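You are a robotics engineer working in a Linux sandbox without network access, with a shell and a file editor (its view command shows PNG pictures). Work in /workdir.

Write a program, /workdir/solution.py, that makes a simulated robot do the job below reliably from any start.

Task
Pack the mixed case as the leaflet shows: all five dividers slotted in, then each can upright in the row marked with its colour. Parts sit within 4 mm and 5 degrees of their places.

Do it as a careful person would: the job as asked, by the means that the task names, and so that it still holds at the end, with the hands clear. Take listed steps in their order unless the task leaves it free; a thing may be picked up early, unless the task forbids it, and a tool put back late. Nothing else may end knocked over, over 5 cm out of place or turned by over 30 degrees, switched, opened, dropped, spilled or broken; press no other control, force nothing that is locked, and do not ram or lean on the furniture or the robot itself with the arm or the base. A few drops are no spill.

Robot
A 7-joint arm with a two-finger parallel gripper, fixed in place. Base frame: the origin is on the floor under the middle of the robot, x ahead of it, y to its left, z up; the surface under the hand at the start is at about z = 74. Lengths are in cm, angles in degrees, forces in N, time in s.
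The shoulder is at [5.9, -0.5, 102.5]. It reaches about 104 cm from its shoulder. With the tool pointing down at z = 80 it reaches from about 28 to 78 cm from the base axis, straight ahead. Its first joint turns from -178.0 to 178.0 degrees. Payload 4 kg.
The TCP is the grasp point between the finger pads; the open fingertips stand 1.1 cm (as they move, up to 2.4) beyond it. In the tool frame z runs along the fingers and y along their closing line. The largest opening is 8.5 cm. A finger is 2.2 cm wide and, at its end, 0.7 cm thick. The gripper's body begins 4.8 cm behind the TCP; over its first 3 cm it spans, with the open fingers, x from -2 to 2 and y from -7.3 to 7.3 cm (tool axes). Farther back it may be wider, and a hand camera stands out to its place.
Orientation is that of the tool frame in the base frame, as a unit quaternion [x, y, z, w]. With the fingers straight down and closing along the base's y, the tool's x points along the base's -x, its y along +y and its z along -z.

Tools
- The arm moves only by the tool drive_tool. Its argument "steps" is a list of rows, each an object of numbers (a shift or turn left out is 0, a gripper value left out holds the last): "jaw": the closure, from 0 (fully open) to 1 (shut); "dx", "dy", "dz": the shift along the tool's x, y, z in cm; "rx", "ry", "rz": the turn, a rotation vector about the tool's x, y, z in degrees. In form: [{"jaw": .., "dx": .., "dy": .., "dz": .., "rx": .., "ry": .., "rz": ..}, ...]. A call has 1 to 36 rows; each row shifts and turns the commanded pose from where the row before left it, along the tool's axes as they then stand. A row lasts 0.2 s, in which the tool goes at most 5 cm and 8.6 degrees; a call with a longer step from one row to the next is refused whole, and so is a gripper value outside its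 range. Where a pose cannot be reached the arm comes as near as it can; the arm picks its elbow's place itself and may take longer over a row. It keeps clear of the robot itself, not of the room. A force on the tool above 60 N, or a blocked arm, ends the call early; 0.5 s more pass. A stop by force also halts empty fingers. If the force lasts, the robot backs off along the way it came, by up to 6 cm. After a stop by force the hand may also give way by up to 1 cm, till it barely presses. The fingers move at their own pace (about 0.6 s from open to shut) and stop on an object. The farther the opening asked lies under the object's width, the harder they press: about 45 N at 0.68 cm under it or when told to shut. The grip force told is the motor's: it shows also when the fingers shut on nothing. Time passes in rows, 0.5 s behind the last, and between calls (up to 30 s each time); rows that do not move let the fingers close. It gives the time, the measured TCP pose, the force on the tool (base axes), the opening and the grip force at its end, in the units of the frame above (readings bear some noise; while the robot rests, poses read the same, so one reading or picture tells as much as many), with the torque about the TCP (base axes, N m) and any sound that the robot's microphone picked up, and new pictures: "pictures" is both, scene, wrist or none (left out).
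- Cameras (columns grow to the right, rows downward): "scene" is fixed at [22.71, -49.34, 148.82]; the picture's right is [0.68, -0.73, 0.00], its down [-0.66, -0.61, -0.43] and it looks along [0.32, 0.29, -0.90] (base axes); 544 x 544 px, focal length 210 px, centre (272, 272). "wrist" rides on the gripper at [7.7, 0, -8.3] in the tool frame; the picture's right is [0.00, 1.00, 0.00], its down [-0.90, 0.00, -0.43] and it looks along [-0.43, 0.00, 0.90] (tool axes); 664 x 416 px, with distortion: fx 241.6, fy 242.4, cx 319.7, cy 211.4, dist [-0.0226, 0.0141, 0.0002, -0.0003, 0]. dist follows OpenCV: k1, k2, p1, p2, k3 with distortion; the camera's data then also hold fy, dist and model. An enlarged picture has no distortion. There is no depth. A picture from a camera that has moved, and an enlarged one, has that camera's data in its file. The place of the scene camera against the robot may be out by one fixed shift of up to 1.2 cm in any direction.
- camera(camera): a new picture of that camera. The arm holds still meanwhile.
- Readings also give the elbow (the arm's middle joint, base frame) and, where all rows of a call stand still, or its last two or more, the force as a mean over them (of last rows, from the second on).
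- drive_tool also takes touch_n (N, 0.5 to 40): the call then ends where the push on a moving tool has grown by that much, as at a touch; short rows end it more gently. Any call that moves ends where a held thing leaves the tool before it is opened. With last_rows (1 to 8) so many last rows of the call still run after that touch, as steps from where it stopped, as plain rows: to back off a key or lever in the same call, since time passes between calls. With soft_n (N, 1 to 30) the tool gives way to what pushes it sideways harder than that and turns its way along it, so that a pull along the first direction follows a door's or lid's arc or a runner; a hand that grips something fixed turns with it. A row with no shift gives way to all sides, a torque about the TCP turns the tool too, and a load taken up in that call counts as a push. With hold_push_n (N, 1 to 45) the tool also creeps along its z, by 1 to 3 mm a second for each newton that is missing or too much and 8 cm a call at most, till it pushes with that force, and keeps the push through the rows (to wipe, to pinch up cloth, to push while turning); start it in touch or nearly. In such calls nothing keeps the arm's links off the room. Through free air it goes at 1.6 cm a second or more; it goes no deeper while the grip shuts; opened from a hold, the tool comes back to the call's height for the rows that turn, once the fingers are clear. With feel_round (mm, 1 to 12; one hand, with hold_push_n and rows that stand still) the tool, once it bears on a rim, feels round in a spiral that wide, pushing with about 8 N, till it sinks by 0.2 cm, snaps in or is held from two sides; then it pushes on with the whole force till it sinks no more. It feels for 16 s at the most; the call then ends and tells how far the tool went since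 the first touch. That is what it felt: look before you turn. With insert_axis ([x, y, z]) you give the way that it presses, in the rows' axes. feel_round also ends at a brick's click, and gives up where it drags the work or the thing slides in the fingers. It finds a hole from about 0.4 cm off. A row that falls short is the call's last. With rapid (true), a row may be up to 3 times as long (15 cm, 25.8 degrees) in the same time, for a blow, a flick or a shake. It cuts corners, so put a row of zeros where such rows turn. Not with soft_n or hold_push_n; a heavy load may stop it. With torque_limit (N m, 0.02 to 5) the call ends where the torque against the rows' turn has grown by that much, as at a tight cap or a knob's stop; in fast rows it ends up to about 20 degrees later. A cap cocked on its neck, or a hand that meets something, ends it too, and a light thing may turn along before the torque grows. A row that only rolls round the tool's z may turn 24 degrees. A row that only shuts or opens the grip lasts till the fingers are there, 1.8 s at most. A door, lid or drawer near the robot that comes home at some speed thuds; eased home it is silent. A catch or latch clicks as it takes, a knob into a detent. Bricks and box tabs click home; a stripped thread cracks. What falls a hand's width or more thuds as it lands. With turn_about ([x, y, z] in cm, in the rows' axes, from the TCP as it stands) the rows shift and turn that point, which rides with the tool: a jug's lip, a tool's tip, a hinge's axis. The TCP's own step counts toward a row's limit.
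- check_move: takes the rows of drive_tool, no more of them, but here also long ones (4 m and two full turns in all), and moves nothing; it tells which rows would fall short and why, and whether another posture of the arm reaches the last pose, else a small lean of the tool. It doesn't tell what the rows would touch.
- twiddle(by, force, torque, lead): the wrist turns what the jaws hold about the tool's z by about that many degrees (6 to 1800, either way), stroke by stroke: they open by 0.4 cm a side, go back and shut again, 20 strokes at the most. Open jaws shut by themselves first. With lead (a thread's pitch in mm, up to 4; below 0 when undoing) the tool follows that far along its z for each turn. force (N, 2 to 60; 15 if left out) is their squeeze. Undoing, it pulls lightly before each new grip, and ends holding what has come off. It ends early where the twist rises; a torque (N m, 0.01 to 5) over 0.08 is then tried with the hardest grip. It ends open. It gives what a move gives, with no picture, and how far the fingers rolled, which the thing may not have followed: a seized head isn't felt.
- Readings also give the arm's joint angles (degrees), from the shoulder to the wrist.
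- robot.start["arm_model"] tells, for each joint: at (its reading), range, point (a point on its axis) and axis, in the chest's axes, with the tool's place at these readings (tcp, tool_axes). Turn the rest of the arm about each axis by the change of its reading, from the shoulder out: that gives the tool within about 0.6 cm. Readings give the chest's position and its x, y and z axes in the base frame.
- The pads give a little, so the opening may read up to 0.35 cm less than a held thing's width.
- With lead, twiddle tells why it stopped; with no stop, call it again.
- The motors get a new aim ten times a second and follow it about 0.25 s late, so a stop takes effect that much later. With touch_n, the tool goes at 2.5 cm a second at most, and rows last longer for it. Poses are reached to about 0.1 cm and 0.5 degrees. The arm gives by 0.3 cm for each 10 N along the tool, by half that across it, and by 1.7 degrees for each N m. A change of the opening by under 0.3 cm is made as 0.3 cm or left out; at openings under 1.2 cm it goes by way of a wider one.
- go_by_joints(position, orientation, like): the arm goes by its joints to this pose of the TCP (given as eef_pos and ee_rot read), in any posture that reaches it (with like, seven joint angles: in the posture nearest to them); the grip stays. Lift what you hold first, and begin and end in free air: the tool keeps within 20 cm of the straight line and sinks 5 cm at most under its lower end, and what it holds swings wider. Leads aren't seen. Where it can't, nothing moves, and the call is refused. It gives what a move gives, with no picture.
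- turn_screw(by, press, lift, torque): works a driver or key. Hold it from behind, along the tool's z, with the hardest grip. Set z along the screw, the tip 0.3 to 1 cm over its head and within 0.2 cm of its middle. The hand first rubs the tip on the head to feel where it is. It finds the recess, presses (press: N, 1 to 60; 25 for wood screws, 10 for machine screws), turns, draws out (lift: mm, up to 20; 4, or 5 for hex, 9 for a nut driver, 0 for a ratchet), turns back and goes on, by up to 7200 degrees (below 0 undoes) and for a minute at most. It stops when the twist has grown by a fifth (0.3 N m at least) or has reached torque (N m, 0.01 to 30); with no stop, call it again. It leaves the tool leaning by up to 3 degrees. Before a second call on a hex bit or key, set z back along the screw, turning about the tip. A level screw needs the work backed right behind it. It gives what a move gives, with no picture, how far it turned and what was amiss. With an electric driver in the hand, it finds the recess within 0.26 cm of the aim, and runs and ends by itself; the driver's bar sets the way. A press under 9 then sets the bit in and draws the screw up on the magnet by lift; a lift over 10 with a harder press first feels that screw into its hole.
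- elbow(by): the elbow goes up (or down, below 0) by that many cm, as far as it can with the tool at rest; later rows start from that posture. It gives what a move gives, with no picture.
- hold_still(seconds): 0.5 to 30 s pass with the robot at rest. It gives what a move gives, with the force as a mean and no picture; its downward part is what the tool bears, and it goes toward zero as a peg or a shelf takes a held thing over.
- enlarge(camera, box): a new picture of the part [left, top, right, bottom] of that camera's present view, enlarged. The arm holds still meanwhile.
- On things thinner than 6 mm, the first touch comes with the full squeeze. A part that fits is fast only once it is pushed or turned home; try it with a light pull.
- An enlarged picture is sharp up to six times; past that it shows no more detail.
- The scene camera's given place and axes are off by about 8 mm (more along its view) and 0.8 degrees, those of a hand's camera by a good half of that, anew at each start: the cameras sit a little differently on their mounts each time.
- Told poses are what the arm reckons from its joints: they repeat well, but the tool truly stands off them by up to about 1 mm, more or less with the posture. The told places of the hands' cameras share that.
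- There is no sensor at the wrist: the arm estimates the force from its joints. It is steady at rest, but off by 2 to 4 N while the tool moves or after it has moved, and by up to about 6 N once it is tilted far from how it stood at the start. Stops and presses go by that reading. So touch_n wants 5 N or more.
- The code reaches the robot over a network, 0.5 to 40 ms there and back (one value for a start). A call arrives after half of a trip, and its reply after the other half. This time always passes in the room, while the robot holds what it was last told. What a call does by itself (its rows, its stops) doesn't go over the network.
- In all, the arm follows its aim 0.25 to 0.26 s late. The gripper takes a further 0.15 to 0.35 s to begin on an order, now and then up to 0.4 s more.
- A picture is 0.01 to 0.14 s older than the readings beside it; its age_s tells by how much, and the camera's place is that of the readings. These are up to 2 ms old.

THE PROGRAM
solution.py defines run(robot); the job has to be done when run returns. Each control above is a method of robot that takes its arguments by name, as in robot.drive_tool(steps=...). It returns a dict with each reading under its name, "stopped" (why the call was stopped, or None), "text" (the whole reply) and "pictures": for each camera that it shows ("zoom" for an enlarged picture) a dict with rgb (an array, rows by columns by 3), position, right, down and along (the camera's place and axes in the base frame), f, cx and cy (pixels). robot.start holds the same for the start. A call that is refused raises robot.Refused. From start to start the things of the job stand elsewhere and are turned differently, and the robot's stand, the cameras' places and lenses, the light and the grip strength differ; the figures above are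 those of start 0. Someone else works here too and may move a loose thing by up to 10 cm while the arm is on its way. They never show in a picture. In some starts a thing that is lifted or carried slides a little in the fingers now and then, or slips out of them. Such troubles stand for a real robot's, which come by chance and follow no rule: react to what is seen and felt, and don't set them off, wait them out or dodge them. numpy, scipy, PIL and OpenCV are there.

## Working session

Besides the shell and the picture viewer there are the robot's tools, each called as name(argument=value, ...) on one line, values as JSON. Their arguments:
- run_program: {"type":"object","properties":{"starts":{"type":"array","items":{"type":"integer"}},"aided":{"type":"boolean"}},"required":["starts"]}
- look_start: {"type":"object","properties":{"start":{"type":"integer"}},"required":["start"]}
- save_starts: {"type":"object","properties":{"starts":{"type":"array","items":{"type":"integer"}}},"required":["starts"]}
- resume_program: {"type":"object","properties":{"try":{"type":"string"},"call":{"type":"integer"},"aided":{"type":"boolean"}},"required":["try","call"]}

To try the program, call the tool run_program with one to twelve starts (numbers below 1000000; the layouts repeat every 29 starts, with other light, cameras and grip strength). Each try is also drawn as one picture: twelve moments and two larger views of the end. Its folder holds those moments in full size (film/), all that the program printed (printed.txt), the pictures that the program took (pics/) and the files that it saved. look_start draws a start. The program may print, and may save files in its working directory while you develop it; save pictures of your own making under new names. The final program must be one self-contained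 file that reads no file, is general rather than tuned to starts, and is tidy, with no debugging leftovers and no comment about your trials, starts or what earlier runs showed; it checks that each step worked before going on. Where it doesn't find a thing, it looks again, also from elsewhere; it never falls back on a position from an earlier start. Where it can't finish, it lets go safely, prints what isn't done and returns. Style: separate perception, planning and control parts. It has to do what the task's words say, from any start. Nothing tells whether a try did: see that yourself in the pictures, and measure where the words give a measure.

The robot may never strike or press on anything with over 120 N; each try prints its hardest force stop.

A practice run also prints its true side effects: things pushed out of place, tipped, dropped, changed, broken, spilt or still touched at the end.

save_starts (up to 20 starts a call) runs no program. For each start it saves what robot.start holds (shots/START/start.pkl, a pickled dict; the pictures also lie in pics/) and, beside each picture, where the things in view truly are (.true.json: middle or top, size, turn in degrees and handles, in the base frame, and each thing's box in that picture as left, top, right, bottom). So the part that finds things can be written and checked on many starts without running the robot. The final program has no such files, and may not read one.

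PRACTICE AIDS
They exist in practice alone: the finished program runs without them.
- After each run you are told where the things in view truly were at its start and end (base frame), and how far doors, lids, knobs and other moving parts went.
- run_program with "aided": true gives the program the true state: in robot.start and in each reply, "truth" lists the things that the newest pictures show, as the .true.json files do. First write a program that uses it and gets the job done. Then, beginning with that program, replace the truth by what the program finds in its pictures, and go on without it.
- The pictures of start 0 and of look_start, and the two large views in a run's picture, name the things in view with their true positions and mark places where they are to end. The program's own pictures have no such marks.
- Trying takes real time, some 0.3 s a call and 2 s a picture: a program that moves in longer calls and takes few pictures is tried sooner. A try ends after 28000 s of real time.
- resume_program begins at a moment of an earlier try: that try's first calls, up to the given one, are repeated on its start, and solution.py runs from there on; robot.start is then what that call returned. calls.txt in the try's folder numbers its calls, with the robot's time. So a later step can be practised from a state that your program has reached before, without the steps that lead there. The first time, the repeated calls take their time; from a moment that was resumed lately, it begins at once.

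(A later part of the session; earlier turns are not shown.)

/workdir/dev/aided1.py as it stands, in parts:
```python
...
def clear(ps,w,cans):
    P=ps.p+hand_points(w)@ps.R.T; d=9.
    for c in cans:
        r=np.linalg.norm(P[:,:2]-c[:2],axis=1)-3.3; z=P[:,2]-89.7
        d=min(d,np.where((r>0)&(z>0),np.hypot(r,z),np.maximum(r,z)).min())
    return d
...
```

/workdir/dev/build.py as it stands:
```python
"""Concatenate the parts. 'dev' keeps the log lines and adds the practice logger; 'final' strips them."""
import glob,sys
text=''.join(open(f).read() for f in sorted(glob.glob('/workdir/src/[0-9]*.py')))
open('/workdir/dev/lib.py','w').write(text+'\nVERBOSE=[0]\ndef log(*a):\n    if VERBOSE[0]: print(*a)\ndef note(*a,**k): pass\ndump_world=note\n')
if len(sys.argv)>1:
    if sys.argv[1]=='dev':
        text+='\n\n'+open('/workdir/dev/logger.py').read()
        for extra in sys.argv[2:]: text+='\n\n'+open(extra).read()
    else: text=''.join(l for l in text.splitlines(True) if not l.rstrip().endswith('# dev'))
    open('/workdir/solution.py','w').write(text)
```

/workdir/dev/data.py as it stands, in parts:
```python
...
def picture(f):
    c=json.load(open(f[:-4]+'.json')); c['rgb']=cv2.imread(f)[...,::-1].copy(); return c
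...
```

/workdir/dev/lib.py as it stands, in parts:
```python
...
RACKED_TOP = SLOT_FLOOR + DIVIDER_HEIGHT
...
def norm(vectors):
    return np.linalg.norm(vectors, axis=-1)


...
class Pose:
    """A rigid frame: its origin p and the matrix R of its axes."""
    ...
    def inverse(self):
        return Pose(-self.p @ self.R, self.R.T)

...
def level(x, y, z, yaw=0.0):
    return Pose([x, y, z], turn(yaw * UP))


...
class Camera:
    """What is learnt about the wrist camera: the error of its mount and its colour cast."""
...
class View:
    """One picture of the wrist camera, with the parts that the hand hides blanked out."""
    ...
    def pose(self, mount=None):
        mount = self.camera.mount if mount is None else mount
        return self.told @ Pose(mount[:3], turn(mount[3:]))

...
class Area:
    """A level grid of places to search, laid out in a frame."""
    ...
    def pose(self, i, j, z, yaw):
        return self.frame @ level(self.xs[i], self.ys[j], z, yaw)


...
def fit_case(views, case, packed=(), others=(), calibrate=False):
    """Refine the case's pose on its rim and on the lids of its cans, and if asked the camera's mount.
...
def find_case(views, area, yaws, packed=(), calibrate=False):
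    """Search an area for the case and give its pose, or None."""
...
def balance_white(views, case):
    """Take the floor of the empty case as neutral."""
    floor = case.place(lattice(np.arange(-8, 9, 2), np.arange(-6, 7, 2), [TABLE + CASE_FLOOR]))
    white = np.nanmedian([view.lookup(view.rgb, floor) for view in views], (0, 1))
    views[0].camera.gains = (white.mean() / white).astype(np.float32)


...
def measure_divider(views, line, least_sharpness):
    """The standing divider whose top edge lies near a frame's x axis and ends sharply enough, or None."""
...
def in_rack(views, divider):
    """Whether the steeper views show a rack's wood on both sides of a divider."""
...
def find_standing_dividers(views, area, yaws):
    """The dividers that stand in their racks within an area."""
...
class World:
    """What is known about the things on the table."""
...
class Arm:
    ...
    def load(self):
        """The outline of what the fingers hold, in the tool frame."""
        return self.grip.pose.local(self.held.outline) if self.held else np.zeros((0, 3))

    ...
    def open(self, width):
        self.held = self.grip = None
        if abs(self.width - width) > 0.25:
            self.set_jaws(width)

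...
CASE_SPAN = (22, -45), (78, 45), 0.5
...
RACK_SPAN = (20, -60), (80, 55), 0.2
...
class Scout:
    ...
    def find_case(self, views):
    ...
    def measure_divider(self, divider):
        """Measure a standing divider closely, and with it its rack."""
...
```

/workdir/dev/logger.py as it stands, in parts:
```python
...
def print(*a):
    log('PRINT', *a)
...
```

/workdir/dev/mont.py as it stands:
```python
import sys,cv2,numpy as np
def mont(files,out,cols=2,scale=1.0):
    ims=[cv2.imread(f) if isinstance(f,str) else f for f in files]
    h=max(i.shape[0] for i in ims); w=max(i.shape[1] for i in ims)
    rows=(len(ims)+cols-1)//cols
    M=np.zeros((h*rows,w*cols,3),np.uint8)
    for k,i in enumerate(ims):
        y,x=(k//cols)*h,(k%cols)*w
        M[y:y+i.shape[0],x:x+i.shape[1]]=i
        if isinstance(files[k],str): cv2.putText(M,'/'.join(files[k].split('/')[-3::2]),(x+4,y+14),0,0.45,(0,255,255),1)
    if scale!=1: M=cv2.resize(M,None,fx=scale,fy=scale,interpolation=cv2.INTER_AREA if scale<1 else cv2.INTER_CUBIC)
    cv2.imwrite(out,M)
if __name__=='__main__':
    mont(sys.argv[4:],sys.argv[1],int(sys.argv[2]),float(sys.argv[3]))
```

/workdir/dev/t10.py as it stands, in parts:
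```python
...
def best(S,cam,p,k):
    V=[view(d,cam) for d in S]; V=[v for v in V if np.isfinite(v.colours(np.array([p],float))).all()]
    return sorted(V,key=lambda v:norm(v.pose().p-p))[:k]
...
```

run_program(starts=[78,165,174,177,181,188,190,195,197,202])

```text
start 78: the program ran to its end; ended at 765 s after 362 calls; force stops 0; side effects: none; picture: runs/038_start78/film.png
truly, at the start (base frame, cm): can case middle [41.5, 33.2, 77.9], turned -43.0 degrees; long divider middle [23.7, 47.7, 78.3], turned 45.0 degrees; long divider middle [26.1, 45.3, 78.3], turned 45.0 degrees; short divider middle [53.3, 13.9, 78.3], turned 48.0 degrees; short divider middle [55.8, 11.7, 78.3], turned 48.0 degrees; short divider middle [58.3, 9.4, 78.3], turned 48.0 degrees; pale ale can middle [-2.7, 54.1, 81.8], turned -93.0 degrees; pale ale can middle [9.6, 64.2, 81.8], turned -123.0 degrees; pale ale can middle [28.2, 78.4, 81.8], turned 134.0 degrees; lager can middle [9.9, 45.5, 81.8], turned 62.0 degrees; lager can middle [16.0, 54.2, 81.8], turned -85.0 degrees; lager can middle [22.9, 65.9, 81.8], turned -105.0 degrees; red ale can middle [63.4, 3.3, 81.8], turned -57.0 degrees; red ale can middle [74.2, 14.4, 81.8], turned 36.0 degrees; red ale can middle [71.1, 27.1, 81.8], turned 65.0 degrees; stout can middle [71.0, -13.5, 81.8], turned -71.0 degrees
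truly, at the end (base frame, cm): can case middle [41.2, 33.0, 77.9], turned -43.0 degrees; long divider middle [38.8, 30.4, 77.9], turned -42.0 degrees; long divider middle [43.6, 35.6, 77.9], turned -43.0 degrees; short divider middle [41.2, 33.1, 77.9], turned 47.0 degrees; short divider middle [46.5, 28.2, 77.9], turned 47.0 degrees; short divider middle [35.9, 37.9, 77.9], turned 47.0 degrees; pale ale can middle [28.4, 35.0, 82.2], turned -91.0 degrees; pale ale can middle [33.2, 40.1, 82.2], turned -121.0 degrees; pale ale can middle [38.1, 45.5, 82.2], turned 152.0 degrees; lager can middle [33.6, 30.3, 82.2], turned 63.0 degrees; lager can middle [38.6, 35.3, 82.2], turned -83.0 degrees; lager can middle [43.4, 40.5, 82.2], turned -103.0 degrees; red ale can middle [39.0, 25.2, 82.2], turned -54.0 degrees; red ale can middle [43.8, 30.7, 82.2], turned 53.0 degrees; red ale can middle [48.4, 35.9, 82.2], turned 88.0 degrees; stout can middle [44.3, 20.3, 82.2], turned -68.0 degrees
The case is packed.

start 165: the program ran to its end; ended at 1014 s after 502 calls; force stops 0; side effects: none; picture: runs/038_start165/film.png
truly, at the start (base frame, cm): can case middle [41.5, 33.2, 77.9], turned -43.0 degrees; long divider middle [23.7, 47.7, 78.3], turned 45.0 degrees; long divider middle [26.1, 45.3, 78.3], turned 45.0 degrees; short divider middle [53.3, 13.9, 78.3], turned 48.0 degrees; short divider middle [55.8, 11.7, 78.3], turned 48.0 degrees; short divider middle [58.3, 9.4, 78.3], turned 48.0 degrees; pale ale can middle [-2.7, 54.1, 81.8], turned -93.0 degrees; pale ale can middle [9.6, 64.2, 81.8], turned -123.0 degrees; pale ale can middle [28.2, 78.4, 81.8], turned 134.0 degrees; lager can middle [9.9, 45.5, 81.8], turned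 62.0 degrees; lager can middle [16.0, 54.2, 81.8], turned -85.0 degrees; lager can middle [22.9, 65.9, 81.8], turned -105.0 degrees; red ale can middle [63.4, 3.3, 81.8], turned -57.0 degrees; red ale can middle [74.2, 14.4, 81.8], turned 36.0 degrees; red ale can middle [71.1, 27.1, 81.8], turned 65.0 degrees; stout can middle [71.0, -13.5, 81.8], turned -71.0 degrees
truly, at the end (base frame, cm): can case middle [41.5, 33.2, 77.9], turned -43.0 degrees; long divider middle [43.9, 35.8, 77.9], turned -42.0 degrees; long divider middle [39.0, 30.5, 77.9], turned -43.0 degrees; short divider middle [41.5, 33.2, 77.9], turned 48.0 degrees; short divider middle [46.8, 28.3, 77.9], turned 48.0 degrees; short divider middle [36.1, 38.1, 77.9], turned 47.0 degrees; pale ale can middle [28.5, 35.1, 82.2], turned -130.0 degrees; pale ale can middle [33.3, 40.4, 82.2], turned -120.0 degrees; pale ale can middle [38.3, 45.6, 82.2], turned 152.0 degrees; lager can middle [33.9, 30.2, 82.2], turned 64.0 degrees; lager can middle [38.5, 35.6, 82.2], turned -82.0 degrees; lager can middle [43.9, 41.0, 82.2], turned -102.0 degrees; red ale can middle [39.3, 25.2, 82.2], turned -55.0 degrees; red ale can middle [44.0, 30.6, 82.2], turned 54.0 degrees; red ale can middle [49.1, 36.2, 82.2], turned 88.0 degrees; stout can middle [44.6, 20.4, 82.2], turned -66.0 degrees
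Looking again: the long divider is not where it was seen.
Looking again: no part that is left can be moved.
Looking again: the orange can slipped out of the fingers.
The case is packed.

start 174: the program ran to its end; ended at 804 s after 391 calls; force stops 0; side effects: none; picture: runs/038_start174/film.png
truly, at the start (base frame, cm): can case middle [45.8, -11.0, 77.9], turned -88.0 degrees; long divider middle [42.7, 12.1, 78.3], turned -2.0 degrees; long divider middle [42.6, 8.7, 78.3], turned -2.0 degrees; short divider middle [46.0, -31.6, 78.3], turned 4.0 degrees; short divider middle [46.3, -35.0, 78.3], turned 4.0 degrees; short divider middle [46.5, -38.4, 78.3], turned 4.0 degrees; pale ale can middle [42.1, 32.5, 81.8], turned -33.0 degrees; pale ale can middle [66.2, 19.3, 81.8], turned 133.0 degrees; pale ale can middle [55.0, 44.0, 81.8], turned 104.0 degrees; lager can middle [32.7, 20.7, 81.8], turned -129.0 degrees; lager can middle [53.8, 23.2, 81.8], turned -99.0 degrees; lager can middle [64.1, 1.2, 81.8], turned -39.0 degrees; red ale can middle [38.7, -49.2, 81.8], turned -92.0 degrees; red ale can middle [51.4, -47.4, 81.8], turned 177.0 degrees; red ale can middle [72.2, -50.4, 81.8], turned -111.0 degrees; stout can middle [36.1, -63.7, 81.8], turned -2.0 degrees
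truly, at the end (base frame, cm): can case middle [45.9, -11.2, 77.9], turned -88.0 degrees; long divider middle [42.3, -11.3, 77.9], turned -88.0 degrees; long divider middle [49.5, -11.1, 77.9], turned -88.0 degrees; short divider middle [45.9, -11.2, 77.9], turned 2.0 degrees; short divider middle [46.1, -18.4, 77.9], turned 2.0 degrees; short divider middle [45.6, -4.1, 77.9], turned -178.0 degrees; pale ale can middle [52.8, -0.2, 82.2], turned -75.0 degrees; pale ale can middle [45.3, -0.5, 82.2], turned 135.0 degrees; pale ale can middle [38.3, -0.6, 82.2], turned 121.0 degrees; lager can middle [52.8, -7.3, 82.2], turned -126.0 degrees; lager can middle [45.8, -7.5, 82.2], turned -97.0 degrees; lager can middle [38.7, -7.9, 82.2], turned -36.0 degrees; red ale can middle [38.9, -15.1, 82.2], turned -90.0 degrees; red ale can middle [46.0, -14.8, 82.2], turned 179.0 degrees; red ale can middle [53.3, -14.7, 82.2], turned -24.0 degrees; stout can middle [39.0, -22.2, 82.2], turned -30.0 degrees
Looking again: the red can is not where it was seen.
The case is packed.

start 177: the program ran to its end; ended at 810 s after 387 calls; force stops 0; side effects: none; picture: runs/038_start177/film.png
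truly, at the start (base frame, cm): can case middle [42.2, -7.2, 77.9], turned 4.0 degrees; long divider middle [49.8, 14.6, 78.3], turned 0.0 degrees; long divider middle [49.8, 11.2, 78.3], turned 0.0 degrees; short divider middle [42.0, -27.6, 78.3], turned 1.0 degrees; short divider middle [42.0, -31.0, 78.3], turned 1.0 degrees; short divider middle [42.1, -34.4, 78.3], turned 1.0 degrees; pale ale can middle [26.9, 42.9, 81.8], turned 57.0 degrees; pale ale can middle [44.1, 42.9, 81.8], turned 2.0 degrees; pale ale can middle [57.7, 35.3, 81.8], turned -43.0 degrees; lager can middle [28.4, 33.0, 81.8], turned -85.0 degrees; lager can middle [45.8, 29.0, 81.8], turned -4.0 degrees; lager can middle [57.4, 24.0, 81.8], turned 32.0 degrees; red ale can middle [27.7, -43.8, 81.8], turned -68.0 degrees; red ale can middle [42.0, -44.3, 81.8], turned -133.0 degrees; red ale can middle [60.0, -32.2, 81.8], turned 43.0 degrees; stout can middle [32.9, -54.3, 81.8], turned 172.0 degrees
truly, at the end (base frame, cm): can case middle [42.1, -7.2, 77.9], turned 4.0 degrees; long divider middle [41.9, -3.5, 77.9], turned 4.0 degrees; long divider middle [42.4, -10.8, 77.9], turned 5.0 degrees; short divider middle [42.2, -7.2, 77.9], turned -86.0 degrees; short divider middle [34.9, -7.7, 77.9], turned 94.0 degrees; short divider middle [49.3, -6.6, 77.9], turned -86.0 degrees; pale ale can middle [31.8, -15.3, 82.2], turned 62.0 degrees; pale ale can middle [31.2, -8.0, 82.2], turned 6.0 degrees; pale ale can middle [30.7, -0.7, 82.2], turned -28.0 degrees; lager can middle [39.2, -14.6, 82.2], turned -80.0 degrees; lager can middle [38.5, -7.6, 82.2], turned 1.0 degrees; lager can middle [38.1, -0.2, 82.2], turned 6.0 degrees; red ale can middle [46.3, -13.9, 82.2],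 turned -65.0 degrees; red ale can middle [45.8, -7.0, 82.2], turned -122.0 degrees; red ale can middle [45.2, 0.4, 82.2], turned 47.0 degrees; stout can middle [52.4, 0.9, 82.2], turned 176.0 degrees
Looking again: the short divider slipped out of the fingers.
The case is packed.

start 181: the program ran to its end; ended at 757 s after 347 calls; force stops 0; side effects: none; picture: runs/038_start181/film.png
truly, at the start (base frame, cm): can case middle [40.3, -3.1, 77.9], turned -88.0 degrees; long divider middle [44.7, 22.2, 78.3], turned -11.0 degrees; long divider middle [44.0, 18.9, 78.3], turned -11.0 degrees; short divider middle [45.5, -22.4, 78.3], turned 0.0 degrees; short divider middle [45.5, -25.8, 78.3], turned 0.0 degrees; short divider middle [45.5, -29.2, 78.3], turned 0.0 degrees; pale ale can middle [34.9, 46.2, 81.8], turned 67.0 degrees; pale ale can middle [45.7, 40.0, 81.8], turned 109.0 degrees; pale ale can middle [58.1, 46.4, 81.8], turned -148.0 degrees; lager can middle [33.4, 34.6, 81.8], turned -125.0 degrees; lager can middle [67.6, 28.8, 81.8], turned 116.0 degrees; lager can middle [60.2, 2.5, 81.8], turned -148.0 degrees; red ale can middle [31.3, -38.0, 81.8], turned 94.0 degrees; red ale can middle [48.5, -37.5, 81.8], turned -118.0 degrees; red ale can middle [75.8, -39.0, 81.8], turned -121.0 degrees; stout can middle [31.8, -56.6, 81.8], turned -137.0 degrees
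truly, at the end (base frame, cm): can case middle [40.1, -3.9, 77.9], turned -88.0 degrees; long divider middle [36.5, -4.0, 77.9], turned -88.0 degrees; long divider middle [43.7, -3.8, 77.9], turned -88.0 degrees; short divider middle [40.1, -3.9, 77.9], turned 2.0 degrees; short divider middle [40.3, -11.1, 77.9], turned 2.0 degrees; short divider middle [39.9, 3.3, 77.9], turned 2.0 degrees; pale ale can middle [46.9, 7.0, 82.2], turned 68.0 degrees; pale ale can middle [39.8, 6.8, 82.2], turned 110.0 degrees; pale ale can middle [32.5, 6.6, 82.2], turned -116.0 degrees; lager can middle [47.0, -0.1, 82.2], turned -124.0 degrees; lager can middle [32.7, -0.4, 82.2], turned 118.0 degrees; lager can middle [39.9, -0.3, 82.2], turned -147.0 degrees; red ale can middle [47.4, -7.3, 82.2], turned 95.0 degrees; red ale can middle [40.1, -7.6, 82.2], turned -117.0 degrees; red ale can middle [33.1, -7.6, 82.2], turned -50.0 degrees; stout can middle [47.5, -14.6, 82.2], turned -135.0 degrees
The case is packed.

start 188: the program ran to its end; ended at 741 s after 356 calls; force stops 0; side effects: none; picture: runs/038_start188/film.png
truly, at the start (base frame, cm): can case middle [39.6, -16.6, 77.9], turned -97.0 degrees; long divider middle [45.4, 8.1, 78.3], turned -3.0 degrees; long divider middle [45.2, 4.7, 78.3], turned -3.0 degrees; short divider middle [41.6, -37.0, 78.3], turned 2.0 degrees; short divider middle [41.7, -40.4, 78.3], turned 2.0 degrees; short divider middle [41.8, -43.8, 78.3], turned 2.0 degrees; pale ale can middle [28.9, 31.5, 81.8], turned 157.0 degrees; pale ale can middle [39.5, 27.2, 81.8], turned -50.0 degrees; pale ale can middle [59.2, 16.9, 81.8], turned 7.0 degrees; lager can middle [28.8, 15.3, 81.8], turned -126.0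 degrees; lager can middle [40.0, 16.0, 81.8], turned -92.0 degrees; lager can middle [58.6, -12.1, 81.8], turned 109.0 degrees; red ale can middle [29.1, -52.6, 81.8], turned 156.0 degrees; red ale can middle [44.1, -54.6, 81.8], turned -120.0 degrees; red ale can middle [59.1, -23.8, 81.8], turned -49.0 degrees; stout can middle [28.3, -75.6, 81.8], turned -99.0 degrees
truly, at the end (base frame, cm): can case middle [39.7, -16.9, 77.9], turned -97.0 degrees; long divider middle [36.2, -16.5, 77.9], turned 83.0 degrees; long divider middle [43.3, -17.4, 77.9], turned 83.0 degrees; short divider middle [39.7, -17.0, 77.9], turned -7.0 degrees; short divider middle [38.8, -24.1, 77.9], turned -7.0 degrees; short divider middle [40.7, -9.8, 77.9], turned -7.0 degrees; pale ale can middle [48.3, -7.1, 82.2], turned 89.0 degrees; pale ale can middle [41.2, -6.2, 82.2], turned -57.0 degrees; pale ale can middle [34.1, -5.3, 82.2], turned 30.0 degrees; lager can middle [47.4, -14.4, 82.2], turned -119.0 degrees; lager can middle [40.2, -13.2, 82.2], turned -85.0 degrees; lager can middle [33.0, -12.6, 82.2], turned 117.0 degrees; red ale can middle [46.4, -21.4, 82.2], turned 163.0 degrees; red ale can middle [32.1, -19.6, 82.2], turned -113.0 degrees; red ale can middle [39.2, -20.7, 82.2], turned -41.0 degrees; stout can middle [38.3, -27.8, 82.2], turned -16.0 degrees
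The case is packed.

start 190: the program ran to its end; ended at 996 s after 506 calls; force stops 0; side effects: none; picture: runs/038_start190/film.png
truly, at the start (base frame, cm): can case middle [35.0, -12.1, 77.9], turned -87.0 degrees; long divider middle [38.4, 11.7, 78.3], turned 0.0 degrees; long divider middle [38.4, 8.3, 78.3], turned 0.0 degrees; short divider middle [44.9, -33.0, 78.3], turned 2.0 degrees; short divider middle [45.0, -36.4, 78.3], turned 2.0 degrees; short divider middle [45.1, -39.8, 78.3], turned 2.0 degrees; pale ale can middle [40.0, 41.1, 81.8], turned -153.0 degrees; pale ale can middle [39.2, 29.5, 81.8], turned 104.0 degrees; pale ale can middle [57.1, 31.1, 81.8], turned 81.0 degrees; lager can middle [29.8, 19.8, 81.8], turned -85.0 degrees; lager can middle [58.2, -7.6, 81.8], turned 23.0 degrees; lager can middle [52.9, 19.5, 81.8], turned -109.0 degrees; red ale can middle [27.9, -48.3, 81.8], turned -58.0 degrees; red ale can middle [28.5, -66.6, 81.8], turned -92.0 degrees; red ale can middle [54.4, -69.6, 81.8], turned 166.0 degrees; stout can middle [39.4, -49.3, 81.8], turned 29.0 degrees
truly, at the end (base frame, cm): can case middle [35.0, -12.6, 77.9], turned -87.0 degrees; long divider middle [31.3, -12.8, 77.9], turned -87.0 degrees; long divider middle [38.5, -12.5, 77.9], turned -87.0 degrees; short divider middle [34.9, -12.7, 77.9], turned 3.0 degrees; short divider middle [35.4, -19.9, 77.9], turned 3.0 degrees; short divider middle [34.6, -5.5, 77.9], turned 3.0 degrees; pale ale can middle [34.4, -2.0, 82.2], turned -179.0 degrees; pale ale can middle [41.7, -1.5, 82.2], turned 61.0 degrees; pale ale can middle [27.3, -2.3, 82.2], turned 114.0 degrees; lager can middle [41.8, -8.8, 82.2],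 turned -106.0 degrees; lager can middle [27.5, -9.5, 82.2], turned 26.0 degrees; lager can middle [34.7, -9.0, 82.2], turned -106.0 degrees; red ale can middle [35.0, -16.4, 82.2], turned -55.0 degrees; red ale can middle [28.0, -16.8, 82.2], turned -14.0 degrees; red ale can middle [42.5, -16.1, 82.2], turned 125.0 degrees; stout can middle [35.6, -23.5, 82.2], turned 36.0 degrees
Looking again: the orange can slipped out of the fingers.
Looking again: the blue can slipped out of the fingers.
Looking again: the black can slipped out of the fingers.
The case is packed.

start 195: the program ran to its end; ended at 718 s after 347 calls; force stops 0; side effects: none; picture: runs/038_start195/film.png
truly, at the start (base frame, cm): can case middle [53.3, -1.6, 77.9], turned -97.0 degrees; long divider middle [48.9, 22.7, 78.3], turned 0.0 degrees; long divider middle [48.8, 19.3, 78.3], turned 0.0 degrees; short divider middle [50.5, -22.4, 78.3], turned 0.0 degrees; short divider middle [50.5, -25.8, 78.3], turned 0.0 degrees; short divider middle [50.5, -29.2, 78.3], turned 0.0 degrees; pale ale can middle [37.9, 42.0, 81.8], turned -27.0 degrees; pale ale can middle [43.5, 52.3, 81.8], turned 104.0 degrees; pale ale can middle [56.8, 42.3, 81.8], turned -58.0 degrees; lager can middle [38.5, 30.7, 81.8], turned -133.0 degrees; lager can middle [54.1, 30.2, 81.8], turned -101.0 degrees; lager can middle [63.3, 31.4, 81.8], turned -93.0 degrees; red ale can middle [51.2, -37.2, 81.8], turned -39.0 degrees; red ale can middle [73.8, -53.8, 81.8], turned 32.0 degrees; red ale can middle [67.3, -25.0, 81.8], turned -17.0 degrees; stout can middle [39.8, -43.6, 81.8], turned -145.0 degrees
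truly, at the end (base frame, cm): can case middle [53.2, -2.2, 77.9], turned -97.0 degrees; long divider middle [49.5, -1.7, 77.9], turned 83.0 degrees; long divider middle [56.7, -2.6, 77.9], turned 83.0 degrees; short divider middle [53.1, -2.1, 77.9], turned -7.0 degrees; short divider middle [52.3, -9.4, 77.9], turned -7.0 degrees; short divider middle [54.0, 4.9, 77.9], turned -7.0 degrees; pale ale can middle [47.3, 9.4, 82.2], turned -34.0 degrees; pale ale can middle [54.3, 8.5, 82.2], turned 98.0 degrees; pale ale can middle [61.6, 7.5, 82.2], turned -64.0 degrees; lager can middle [46.4, 2.1, 82.2], turned -139.0 degrees; lager can middle [53.4, 1.5, 82.2], turned -108.0 degrees; lager can middle [60.8, 0.5, 82.2], turned -99.0 degrees; red ale can middle [45.5, -5.1, 82.2], turned -46.0 degrees; red ale can middle [59.8, -6.7, 82.2], turned 145.0 degrees; red ale can middle [52.7, -5.9, 82.2], turned -24.0 degrees; stout can middle [44.8, -12.1, 82.2], turned -152.0 degrees
The case is packed.

start 197: the program ran to its end; ended at 861 s after 390 calls; force stops 0; side effects: none; picture: runs/038_start197/film.png
truly, at the start (base frame, cm): can case middle [35.6, 4.2, 77.9], turned -88.0 degrees; long divider middle [37.0, 27.9, 78.3], turned 2.0 degrees; long divider middle [37.1, 24.5, 78.3], turned 2.0 degrees; short divider middle [41.5, -16.0, 78.3], turned 4.0 degrees; short divider middle [41.8, -19.4, 78.3], turned 4.0 degrees; short divider middle [42.0, -22.8, 78.3], turned 4.0 degrees; pale ale can middle [28.0, 49.2, 81.8], turned 89.0 degrees; pale ale can middle [38.0, 52.8, 81.8], turned 129.0 degrees; pale ale can middle [49.5, 48.6, 81.8], turned -41.0 degrees; lager can middle [30.0, 36.0, 81.8], turned -101.0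 degrees; lager can middle [39.5, 38.2, 81.8], turned -79.0 degrees; lager can middle [57.6, 5.4, 81.8], turned 68.0 degrees; red ale can middle [29.7, -31.8, 81.8], turned -65.0 degrees; red ale can middle [44.0, -34.7, 81.8], turned -113.0 degrees; red ale can middle [62.1, -33.0, 81.8], turned 144.0 degrees; stout can middle [27.6, -44.5, 81.8], turned 14.0 degrees
truly, at the end (base frame, cm): can case middle [35.4, 4.1, 77.9], turned -88.0 degrees; long divider middle [31.8, 3.9, 77.9], turned -88.0 degrees; long divider middle [39.0, 4.2, 77.9], turned 92.0 degrees; short divider middle [35.4, 4.1, 77.9], turned 2.0 degrees; short divider middle [35.7, -3.1, 77.9], turned 2.0 degrees; short divider middle [35.1, 11.3, 77.9], turned 2.0 degrees; pale ale can middle [42.0, 15.2, 82.2], turned 91.0 degrees; pale ale can middle [34.9, 14.8, 82.2], turned 116.0 degrees; pale ale can middle [27.7, 14.6, 82.2], turned -24.0 degrees; lager can middle [42.3, 7.8, 82.2], turned -99.0 degrees; lager can middle [35.3, 7.7, 82.2], turned -92.0 degrees; lager can middle [28.1, 7.3, 82.2], turned 70.0 degrees; red ale can middle [42.7, 0.7, 82.2], turned -2.0 degrees; red ale can middle [35.6, 0.4, 82.2], turned -106.0 degrees; red ale can middle [28.3, 0.2, 82.2], turned 146.0 degrees; stout can middle [42.9, -6.4, 82.2], turned 17.0 degrees
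Looking again: the long divider slipped out of the fingers.
The case is packed.

start 202: the program ran to its end; ended at 882 s after 418 calls; force stops 0; side effects: none; picture: runs/038_start202/film.png
truly, at the start (base frame, cm): can case middle [50.1, -4.9, 77.9], turned 174.0 degrees; long divider middle [47.5, 19.5, 78.3], turned 2.0 degrees; long divider middle [47.6, 16.1, 78.3], turned 2.0 degrees; short divider middle [40.6, -22.3, 78.3], turned 8.0 degrees; short divider middle [41.1, -25.6, 78.3], turned 8.0 degrees; short divider middle [41.6, -29.0, 78.3], turned 8.0 degrees; pale ale can middle [31.8, 41.7, 81.8], turned -85.0 degrees; pale ale can middle [43.1, 40.5, 81.8], turned -71.0 degrees; pale ale can middle [77.3, 26.5, 81.8], turned -166.0 degrees; lager can middle [33.1, 31.0, 81.8], turned -121.0 degrees; lager can middle [43.5, 29.7, 81.8], turned -98.0 degrees; lager can middle [63.8, 29.8, 81.8], turned 2.0 degrees; red ale can middle [40.9, -54.2, 81.8], turned -80.0 degrees; red ale can middle [36.0, -39.5, 81.8], turned 22.0 degrees; red ale can middle [63.8, -48.6, 81.8], turned -88.0 degrees; stout can middle [30.8, -52.8, 81.8], turned 54.0 degrees
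truly, at the end (base frame, cm): can case middle [50.2, -4.8, 77.9], turned 174.0 degrees; long divider middle [49.8, -8.4, 77.9], turned -6.0 degrees; long divider middle [50.5, -1.2, 77.9], turned -6.0 degrees; short divider middle [50.1, -4.8, 77.9], turned 84.0 degrees; short divider middle [57.3, -5.5, 77.9], turned 84.0 degrees; short divider middle [43.0, -4.1, 77.9], turned 84.0 degrees; pale ale can middle [61.7, 1.3, 82.2], turned -91.0 degrees; pale ale can middle [60.8, -5.9, 82.2], turned -77.0 degrees; pale ale can middle [60.2, -13.1, 82.2], turned -157.0 degrees; lager can middle [54.5, 2.0, 82.2], turned -127.0 degrees; lager can middle [53.7, -5.0, 82.2], turned -103.0 degrees; lager can middle [52.9, -12.3, 82.2], turned -6.0 degrees; red ale can middle [46.6, -4.4, 82.2], turned -85.0 degrees; red ale can middle [45.8, -11.6, 82.2], turned 42.0 degrees; red ale can middle [47.3, 2.8, 82.2], turned -96.0 degrees; stout can middle [39.3, -3.8, 82.2], turned 48.0 degrees
Looking again: the red can slipped out of the fingers.
Looking again: the black can slipped out of the fingers.
The case is packed.
```

```bash
cd /workdir/dev; cat > t81.py <<'EOF'
import numpy as np
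E={78:"41.2 33.0 -43|38.8 30.4 43.6 35.6 41.2 33.1 46.5 28.2 35.9 37.9|28.4 35.0 33.2 40.1 38.1 45.5 33.6 30.3 38.6 35.3 43.4 40.5 39.0 25.2 43.8 30.7 48.4 35.9 44.3 20.3",
165:"41.5 33.2 -43|43.9 35.8 39.0 30.5 41.5 33.2 46.8 28.3 36.1 38.1|28.5 35.1 33.3 40.4 38.3 45.6 33.9 30.2 38.5 35.6 43.9 41.0 39.3 25.2 44.0 30.6 49.1 36.2 44.6 20.4",
174:"45.9 -11.2 -88|42.3 -11.3 49.5 -11.1 45.9 -11.2 46.1 -18.4 45.6 -4.1|52.8 -0.2 45.3 -0.5 38.3 -0.6 52.8 -7.3 45.8 -7.5 38.7 -7.9 38.9 -15.1 46.0 -14.8 53.3 -14.7 39.0 -22.2",
177:"42.1 -7.2 4|41.9 -3.5 42.4 -10.8 42.2 -7.2 34.9 -7.7 49.3 -6.6|31.8 -15.3 31.2 -8.0 30.7 -0.7 39.2 -14.6 38.5 -7.6 38.1 -0.2 46.3 -13.9 45.8 -7.0 45.2 0.4 52.4 0.9",
181:"40.1 -3.9 -88|36.5 -4.0 43.7 -3.8 40.1 -3.9 40.3 -11.1 39.9 3.3|46.9 7.0 39.8 6.8 32.5 6.6 47.0 -0.1 32.7 -0.4 39.9 -0.3 47.4 -7.3 40.1 -7.6 33.1 -7.6 47.5 -14.6",
188:"39.7 -16.9 -97|36.2 -16.5 43.3 -17.4 39.7 -17.0 38.8 -24.1 40.7 -9.8|48.3 -7.1 41.2 -6.2 34.1 -5.3 47.4 -14.4 40.2 -13.2 33.0 -12.6 46.4 -21.4 32.1 -19.6 39.2 -20.7 38.3 -27.8",
190:"35.0 -12.6 -87|31.3 -12.8 38.5 -12.5 34.9 -12.7 35.4 -19.9 34.6 -5.5|34.4 -2.0 41.7 -1.5 27.3 -2.3 41.8 -8.8 27.5 -9.5 34.7 -9.0 35.0 -16.4 28.0 -16.8 42.5 -16.1 35.6 -23.5",
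195:"53.2 -2.2 -97|49.5 -1.7 56.7 -2.6 53.1 -2.1 52.3 -9.4 54.0 4.9|47.3 9.4 54.3 8.5 61.6 7.5 46.4 2.1 53.4 1.5 60.8 0.5 45.5 -5.1 59.8 -6.7 52.7 -5.9 44.8 -12.1",
197:"35.4 4.1 -88|31.8 3.9 39.0 4.2 35.4 4.1 35.7 -3.1 35.1 11.3|42.0 15.2 34.9 14.8 27.7 14.6 42.3 7.8 35.3 7.7 28.1 7.3 42.7 0.7 35.6 0.4 28.3 0.2 42.9 -6.4",
202:"50.2 -4.8 174|49.8 -8.4 50.5 -1.2 50.1 -4.8 57.3 -5.5 43.0 -4.1|61.7 1.3 60.8 -5.9 60.2 -13.1 54.5 2.0 53.7 -5.0 52.9 -12.3 46.6 -4.4 45.8 -11.6 47.3 2.8 39.3 -3.8"}
D=np.array([[0,-3.6],[0,3.6],[0,0],[-7.2,0],[7.2,0]]); C=np.array([[x,y] for x in 7.2*np.array([-1.5,-.5,.5,1.5]) for y in (-7.2,0,7.2)])
for s,t in E.items():
    c,d,k=[np.array(x.split(),float) for x in t.split('|')]; P=np.vstack([d.reshape(-1,2),k.reshape(-1,2)]); best=None
    for a in c[2]+np.linspace(-.5,.5,11):
        r=np.radians(a); L=(P-c[:2])@np.array([[np.cos(r),-np.sin(r)],[np.sin(r),np.cos(r)]])
        ed=np.linalg.norm(L[:5,None]-D,axis=2).min(1); ec=np.linalg.norm(L[5:,None]-C,axis=2).min(1)
        if best is None or (ed**2).sum()<best[0]: best=((ed**2).sum(),ed.max(),ec.max(),np.round(L[5:,0]/7.2+1.5).astype(int))
    print(s,'dividers mm',round(10*best[1],1),'cans mm',round(10*best[2],1),'rows',best[3])
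EOF
python3 t81.py; python3 - <<'EOF'
import glob,cv2,numpy as np,os
T=[]
for s in (78,165,174,177,181,188,190,195,197,202):
    F=sorted(glob.glob(f'/workdir/runs/038_start{s}/pics/*wrist.png'),key=lambda f:int(os.path.basename(f).split('_')[0]))
    im=cv2.imread(F[-1])[0:330,130:520]; cv2.putText(im,str(s),(5,25),0,0.8,(0,255,255),2); T.append(im)
T+= [np.zeros_like(T[0])]*2
cv2.imwrite('/tmp/ends.png',np.vstack([np.hstack(T[i:i+4]) for i in (0,4,8)]))
EOF
ls ../runs/038_start78/film | tail -4
```

```text
78 dividers mm 1.0 cans mm 3.2 rows [0 0 0 1 1 1 2 2 2 3]
165 dividers mm 1.0 cans mm 3.5 rows [0 0 0 1 1 1 2 2 2 3]
174 dividers mm 1.1 cans mm 2.6 rows [0 0 0 1 1 1 2 2 2 3]
177 dividers mm 1.3 cans mm 2.2 rows [0 0 0 1 1 1 2 2 2 3]
181 dividers mm 0.0 cans mm 2.0 rows [0 0 0 1 1 1 2 2 2 3]
188 dividers mm 1.0 cans mm 2.3 rows [0 0 0 1 1 1 2 2 2 3]
190 dividers mm 1.4 cans mm 3.1 rows [0 0 0 1 1 1 2 2 2 3]
195 dividers mm 1.5 cans mm 2.6 rows [0 0 0 1 1 1 2 2 2 3]
197 dividers mm 0.5 cans mm 2.4 rows [0 0 0 1 1 1 2 2 2 3]
202 dividers mm 1.0 cans mm 1.8 rows [0 0 0 1 1 1 2 2 2 3]
08_373s.png
09_468s.png
10_622s.png
11_765s.png
```

View /tmp/ends.png

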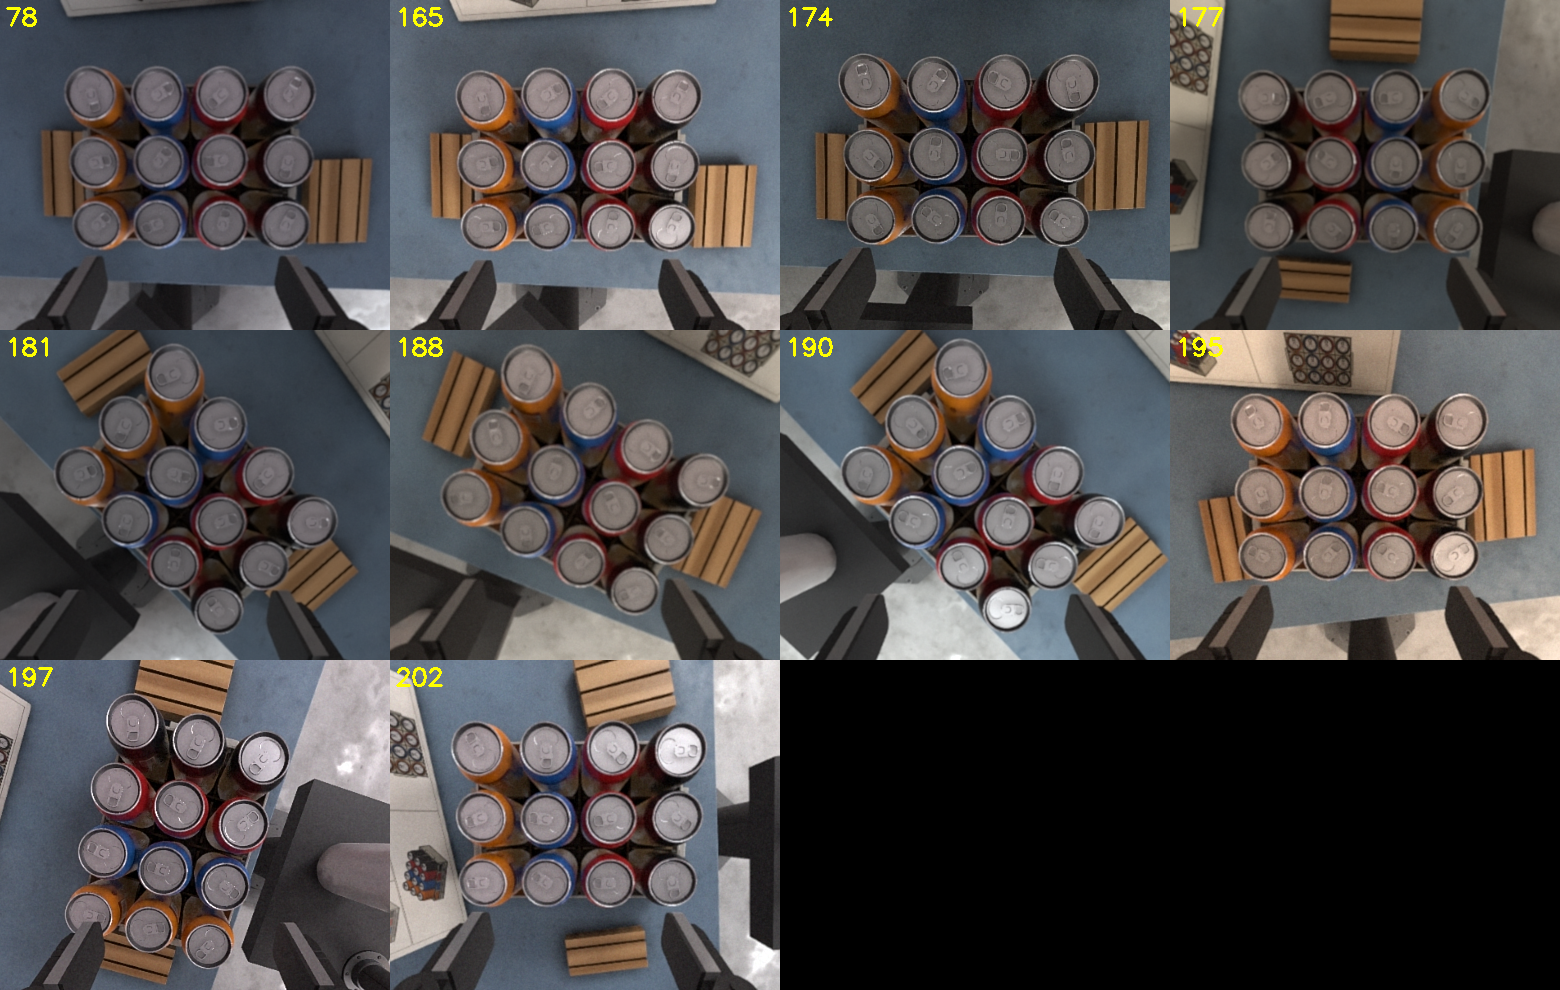

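```bash
cd /workdir; awk '{print $1,$2,$4}' runs/038_start165/calls.txt | sed -n 40,135p | awk '{printf "%s:%s ", $1, substr($3,1,3)} END{print ""}'; python3 - <<'EOF'
import glob,cv2,numpy as np,os,json
F=sorted(glob.glob('/workdir/runs/038_start165/pics/*wrist.png'),key=lambda f:int(os.path.basename(f).split('_')[0]))
N=[int(os.path.basename(f).split('_')[0]) for f in F]
print([(n,np.round(json.load(open(f[:-4]+'.json'))['position']).astype(int).tolist()) for n,f in zip(N,F)][18:62])
EOF
```

```text
40:cam 41:dri 42:cam 43:dri 44:cam 45:dri 46:cam 47:dri 48:go_ 49:dri 50:cam 51:dri 52:cam 53:dri 54:cam 55:dri 56:cam 57:dri 58:cam 59:dri 60:cam 61:dri 62:cam 63:dri 64:cam 65:dri 66:cam 67:dri 68:cam 69:dri 70:cam 71:dri 72:cam 73:dri 74:cam 75:dri 76:cam 77:dri 78:cam 79:dri 80:cam 81:dri 82:cam 83:dri 84:cam 85:dri 86:cam 87:dri 88:cam 89:dri 90:cam 91:dri 92:cam 93:dri 94:cam 95:dri 96:cam 97:dri 98:go_ 99:dri 100:cam 101:dri 102:cam 103:dri 104:cam 105:dri 106:cam 107:dri 108:cam 109:dri 110:cam 111:dri 112:cam 113:dri 114:dri 115:cam 116:dri 117:cam 118:dri 119:cam 120:dri 121:cam 122:dri 123:cam 124:dri 125:cam 126:dri 127:dri 128:dri 129:dri 130:dri 131:dri 132:dri 133:cam 134:dri 135:dri 
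[(47, [8, 50, 130]), (49, [-12, 47, 130]), (52, [26, 45, 109]), (55, [26, 45, 109]), (60, [51, -22, 130]), (62, [56, -2, 129]), (65, [53, 18, 130]), (67, [42, 35, 130]), (69, [26, 46, 130]), (72, [6, 50, 130]), (74, [-14, 46, 130]), (77, [39, 34, 116]), (79, [41, 38, 116]), (82, [41, 33, 116]), (84, [46, 32, 116]), (86, [41, 33, 116]), (89, [31, 28, 108]), (91, [43, 51, 108]), (94, [20, 62, 108]), (96, [9, 40, 108]), (99, [28, 48, 108]), (101, [51, 60, 108]), (103, [33, 68, 108]), (106, [17, 71, 108]), (108, [16, 32, 108]), (111, [31, 52, 108]), (113, [10, 63, 108]), (115, [-5, 47, 108]), (120, [55, -23, 130]), (122, [60, -3, 130]), (125, [56, 19, 130]), (127, [47, 34, 130]), (129, [27, 50, 129]), (131, [8, 54, 130]), (133, [-15, 50, 129]), (137, [31, 28, 108]), (139, [43, 51, 108]), (141, [20, 62, 108]), (144, [9, 40, 108]), (146, [23, 48, 109]), (148, [23, 48, 109]), (157, [53, 28, 98]), (169, [42, 26, 114]), (171, [41, 40, 114])]
```

```bash
cd /workdir; sed -n '/^def brownness/,/^def edge_in_place/p' src/10_perception.py; python3 - <<'EOF'
import cv2,numpy as np
R='/workdir/runs/038_start165/pics/'
I=[cv2.imread(R+f'{n:03d}_wrist.png') for n in (52,55,146,148)]
cv2.imwrite('/tmp/m.png',np.vstack([np.hstack(I[:2]),np.hstack(I[2:])]))
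EOF
```

```text
def brownness(colours):
    return ramp(warmth(colours), -0.05, 0.15) * ramp(warmth(colours), 1.0, 0.8)


def standing_out(middle, *sides):
    """How much a colour looks like a divider's top edge: browner or lighter than those at its sides."""
    lighter = np.log((middle[..., 0] + 10) / (np.max(sides, 0)[..., 0] + 10))
    browner = warmth(middle) - warmth(np.array(sides)).max(0)
    return brownness(middle) * np.tanh(np.maximum(0, np.maximum(lighter / 0.25, browner / 0.3)))


def edge_evidence(near, middle, far, slant):
    """How much three colours in a row look like a top edge; at a slant its near side is the divider's face."""
    return standing_out(middle, near, far) * (1 - slant) + standing_out(middle, far) * slant


def slot_evidence(near, middle, far, slant):
    """How much three colours in a row look like a slot in a rack: darker than the wood at its sides."""
    darker = np.log((np.minimum(near[..., 0], far[..., 0]) + 10) / (middle[..., 0] + 10))
    return np.minimum(brownness(near), brownness(far)) * np.tanh(np.maximum(darker, 0) / 0.6) * (1 - slant)


def line_evidence(views, line, stations, offsets, evidence):
    """For each view, the evidence at stations along a level frame's x axis and at offsets across it."""
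    responses = []
    for view in views:
        eye = line.local(view.pose().p)
        strips = [view.colours(line.place(lattice(stations, offsets + math.copysign(0.4, eye[1]) * side, [0])))
                  for side in (1, 0, -1)]
        responses.append(evidence(*strips, 0.7 * ramp(abs(eye[1]) / eye[2], 0.08, 0.2)))
    return np.reshape(responses, (len(views), len(stations), len(offsets)))


def trace_line(views, line, half_length, evidence=edge_evidence):
    """Refine a level frame whose x axis lies near a top edge or a slot; gives it and the share seen."""
    stations, offsets = np.arange(-half_length, half_length + 0.01, 0.25), np.arange(-0.8, 0.81, 0.04)
    for _ in range(2):
        response = mean_seen(line_evidence(views, line, stations, offsets, evidence))
        response = ndimage.gaussian_filter1d(response, 2.5, mode="nearest")
        found, strength = peak_offsets(response, offsets)
        fit = optimize.least_squares(lambda x: strength * (x[0] + x[1] * stations - found), [0, 0],
                                     loss="cauchy", f_scale=0.06)
        line = line @ level(0, fit.x[0], 0, math.degrees(math.atan(fit.x[1])))
    close = (strength > 0.2) & (np.abs(fit.x[0] + fit.x[1] * stations - found) < 0.15)
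    return line, close.sum() / max(20, np.isfinite(response).all(1).sum())


def measure_divider(views, line, least_sharpness):
    """The standing divider whose top edge lies near a frame's x axis and ends sharply enough, or None."""
    line, share = trace_line(views, line, 10)
    step = 0.05
    stations = np.arange(-22, 22, step)
    cover = mean_seen(line_evidence(views, line, stations, np.zeros(1), edge_evidence))[:, 0]
    full = max(np.nanmedian(cover[np.abs(stations) < 8]), 0.2)
    covered = np.cumsum(np.nan_to_num(np.clip(cover / full, 0, 1) - 0.5)) * step
    points = line.place(lattice(stations, [-0.6, 0, 0.6], [0])).reshape(-1, 3, 3)
    left, middle, right = np.clip(warmth(np.moveaxis([view.colours(points) for view in views], 2, 0)), -0.5, 0.6)
    presence = mean_seen(middle - np.minimum(left, right))
    rise = np.nan_to_num(ndimage.gaussian_filter1d(presence, 7, order=1, mode="nearest")) / step
    options = []
    for kind, chamfers in itertools.product(DIVIDER_LENGTH, np.arange(0.2, 1.4, 0.1)):
        span = round((DIVIDER_LENGTH[kind] - chamfers) / step)
        ends = np.sqrt(np.maximum(rise[:-span], 0) * np.maximum(-rise[span:], 0))
        score = ends + 0.3 * (covered[span:] - covered[:-span])
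        best = score.argmax()
        options.append((score[best], ends[best], kind, stations[best] + span * step / 2))
    _, sharpness, kind, centre = max(options)
    STAT.append((line, share, sharpness, np.diff(sorted(max(o[0] for o in options if o[2] == k) for k in DIVIDER_LENGTH))[0])) if "STAT" in globals() else None  # dev
    if share < 0.7 or sharpness < least_sharpness:
        return None
    line, _ = trace_line(views, line @ Pose(centre * X), DIVIDER_LENGTH[kind] / 2 - 1)
    return Divider(kind, line.shifted(-DIVIDER_HEIGHT / 2 * UP))


def edge_in_place(view, divider):
```

View /tmp/m.png

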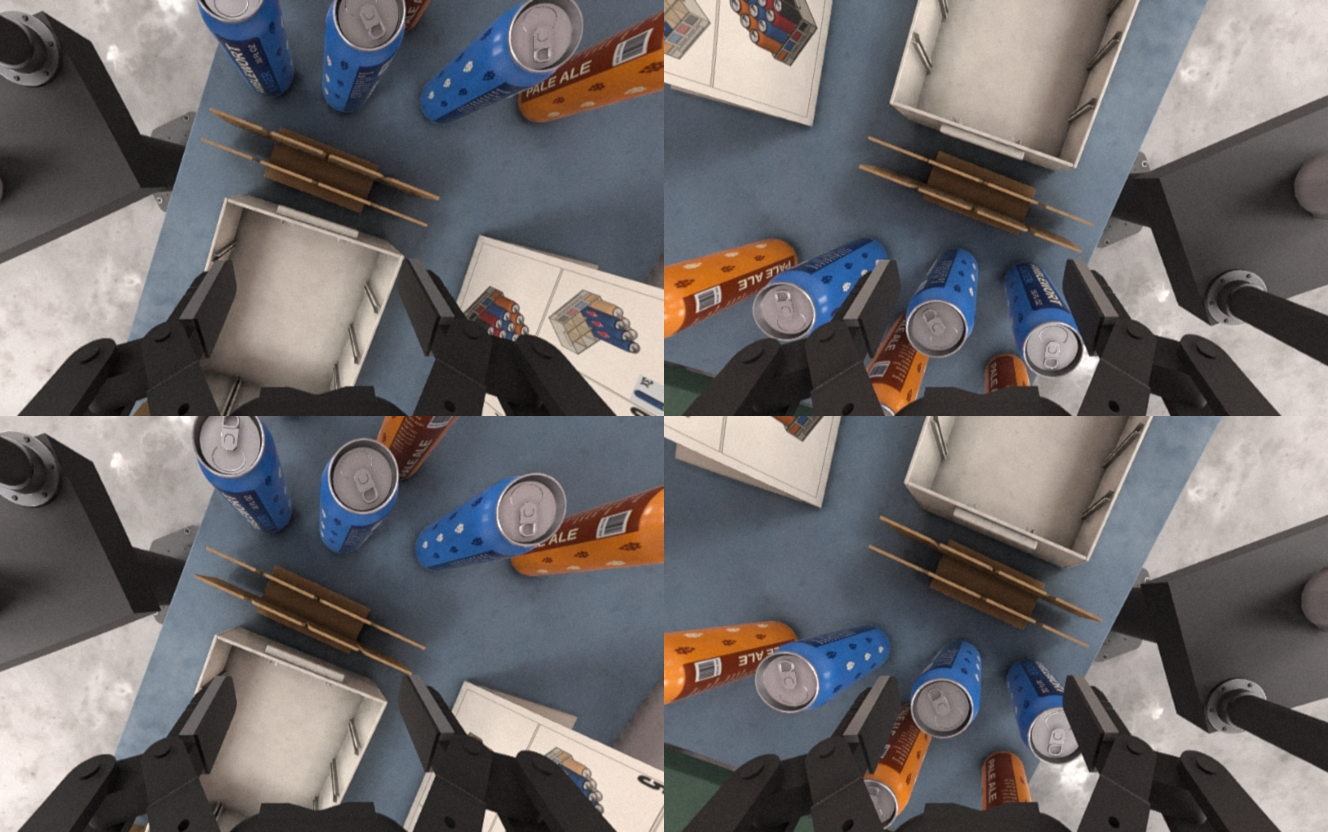

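```bash
cd /workdir/dev; cat > t82.py <<'EOF'
from data import *
import lib
lib.STAT=[]
M=Pose([7.7,0,-8.3],np.column_stack([[0,1,0],[-0.903,0,-0.43],[-0.43,0,0.903]]))
def V(run,n,cam):
    p=picture(f'/workdir/runs/{run}/pics/{n:03d}_wrist.png')
    tool=Pose(p['position'],np.column_stack([p[k] for k in ('right','down','along')]))@M.inverse()
    return View(p,cam,tool,8.5)
def numbers(run): return sorted(int(os.path.basename(f).split('_')[0]) for f in glob.glob(f'/workdir/runs/{run}/pics/*wrist.png'))[1:]
if __name__=='__main__':
    run='038_start165'; cam=Camera(); N=numbers(run); print(N[:24])
    views=[V(run,n,cam) for n in N[:12]]
    case=find_case(views[:7],Area(*CASE_SPAN),np.arange(0,180,2),calibrate=True)
    case=fit_case(views,case,calibrate=True)[0]; balance_white(views[7:],case); print(case.p,case.yaw,cam.mount,cam.gains)
    views+=[V(run,n,cam) for n in N[12:19]]
    w=World(); w.facing=47.4
    for d in find_standing_dividers(views,Area(*RACK_SPAN,w.front),np.arange(0,180,2)): print(d.name,d.middle,d.pose.yaw,in_rack(views,d))
    for ns,p in (((52,55),(26.1,45.3)),((146,148),(23.7,47.7)),((52,55),(23.7,47.7)),((146,148),(26.1,45.3))):
        lib.STAT.clear(); f=measure_divider([V(run,n,cam) for n in ns],level(*p,RACKED_TOP,45),0.25)
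        print(ns,p,f and (f.name,f.middle),[np.round(s[1:],2) for s in lib.STAT])
    pickle.dump((cam.mount,cam.gains),open('/tmp/cam165.pkl','wb'))
EOF
python3 t82.py
```

```text
[5, 7, 9, 12, 14, 16, 18, 21, 23, 26, 28, 31, 36, 38, 40, 43, 45, 47, 49, 52, 55, 60, 62, 65]
[41.34 33.26  0.  ] 137.68125493615602 [ 0.01 -0.47 -0.6  -0.04  0.46  0.19] [0.94 1.   1.07]
short divider [55.76 11.98 78.3 ] 48.38934763425147 True
long divider [23.53 47.66 78.3 ] -134.8014728164879 True
short divider [53.29 14.32 78.3 ] 48.4284067715077 True
long divider [25.93 45.33 78.3 ] -134.68199041452192 True
short divider [58.18  9.61 78.3 ] 48.281091961170894 True
(52, 55) (26.1, 45.3) ('short divider', array([28.4 , 47.73, 78.3 ])) [array([0.98, 0.26, 0.17])]
(146, 148) (23.7, 47.7) ('long divider', array([23.6 , 47.66, 78.3 ])) [array([1.  , 0.46, 1.04])]
(52, 55) (23.7, 47.7) None [array([0.64, 0.58, 0.73])]
(146, 148) (26.1, 45.3) ('long divider', array([26.04, 45.29, 78.3 ])) [array([0.89, 0.59, 0.93])]
```

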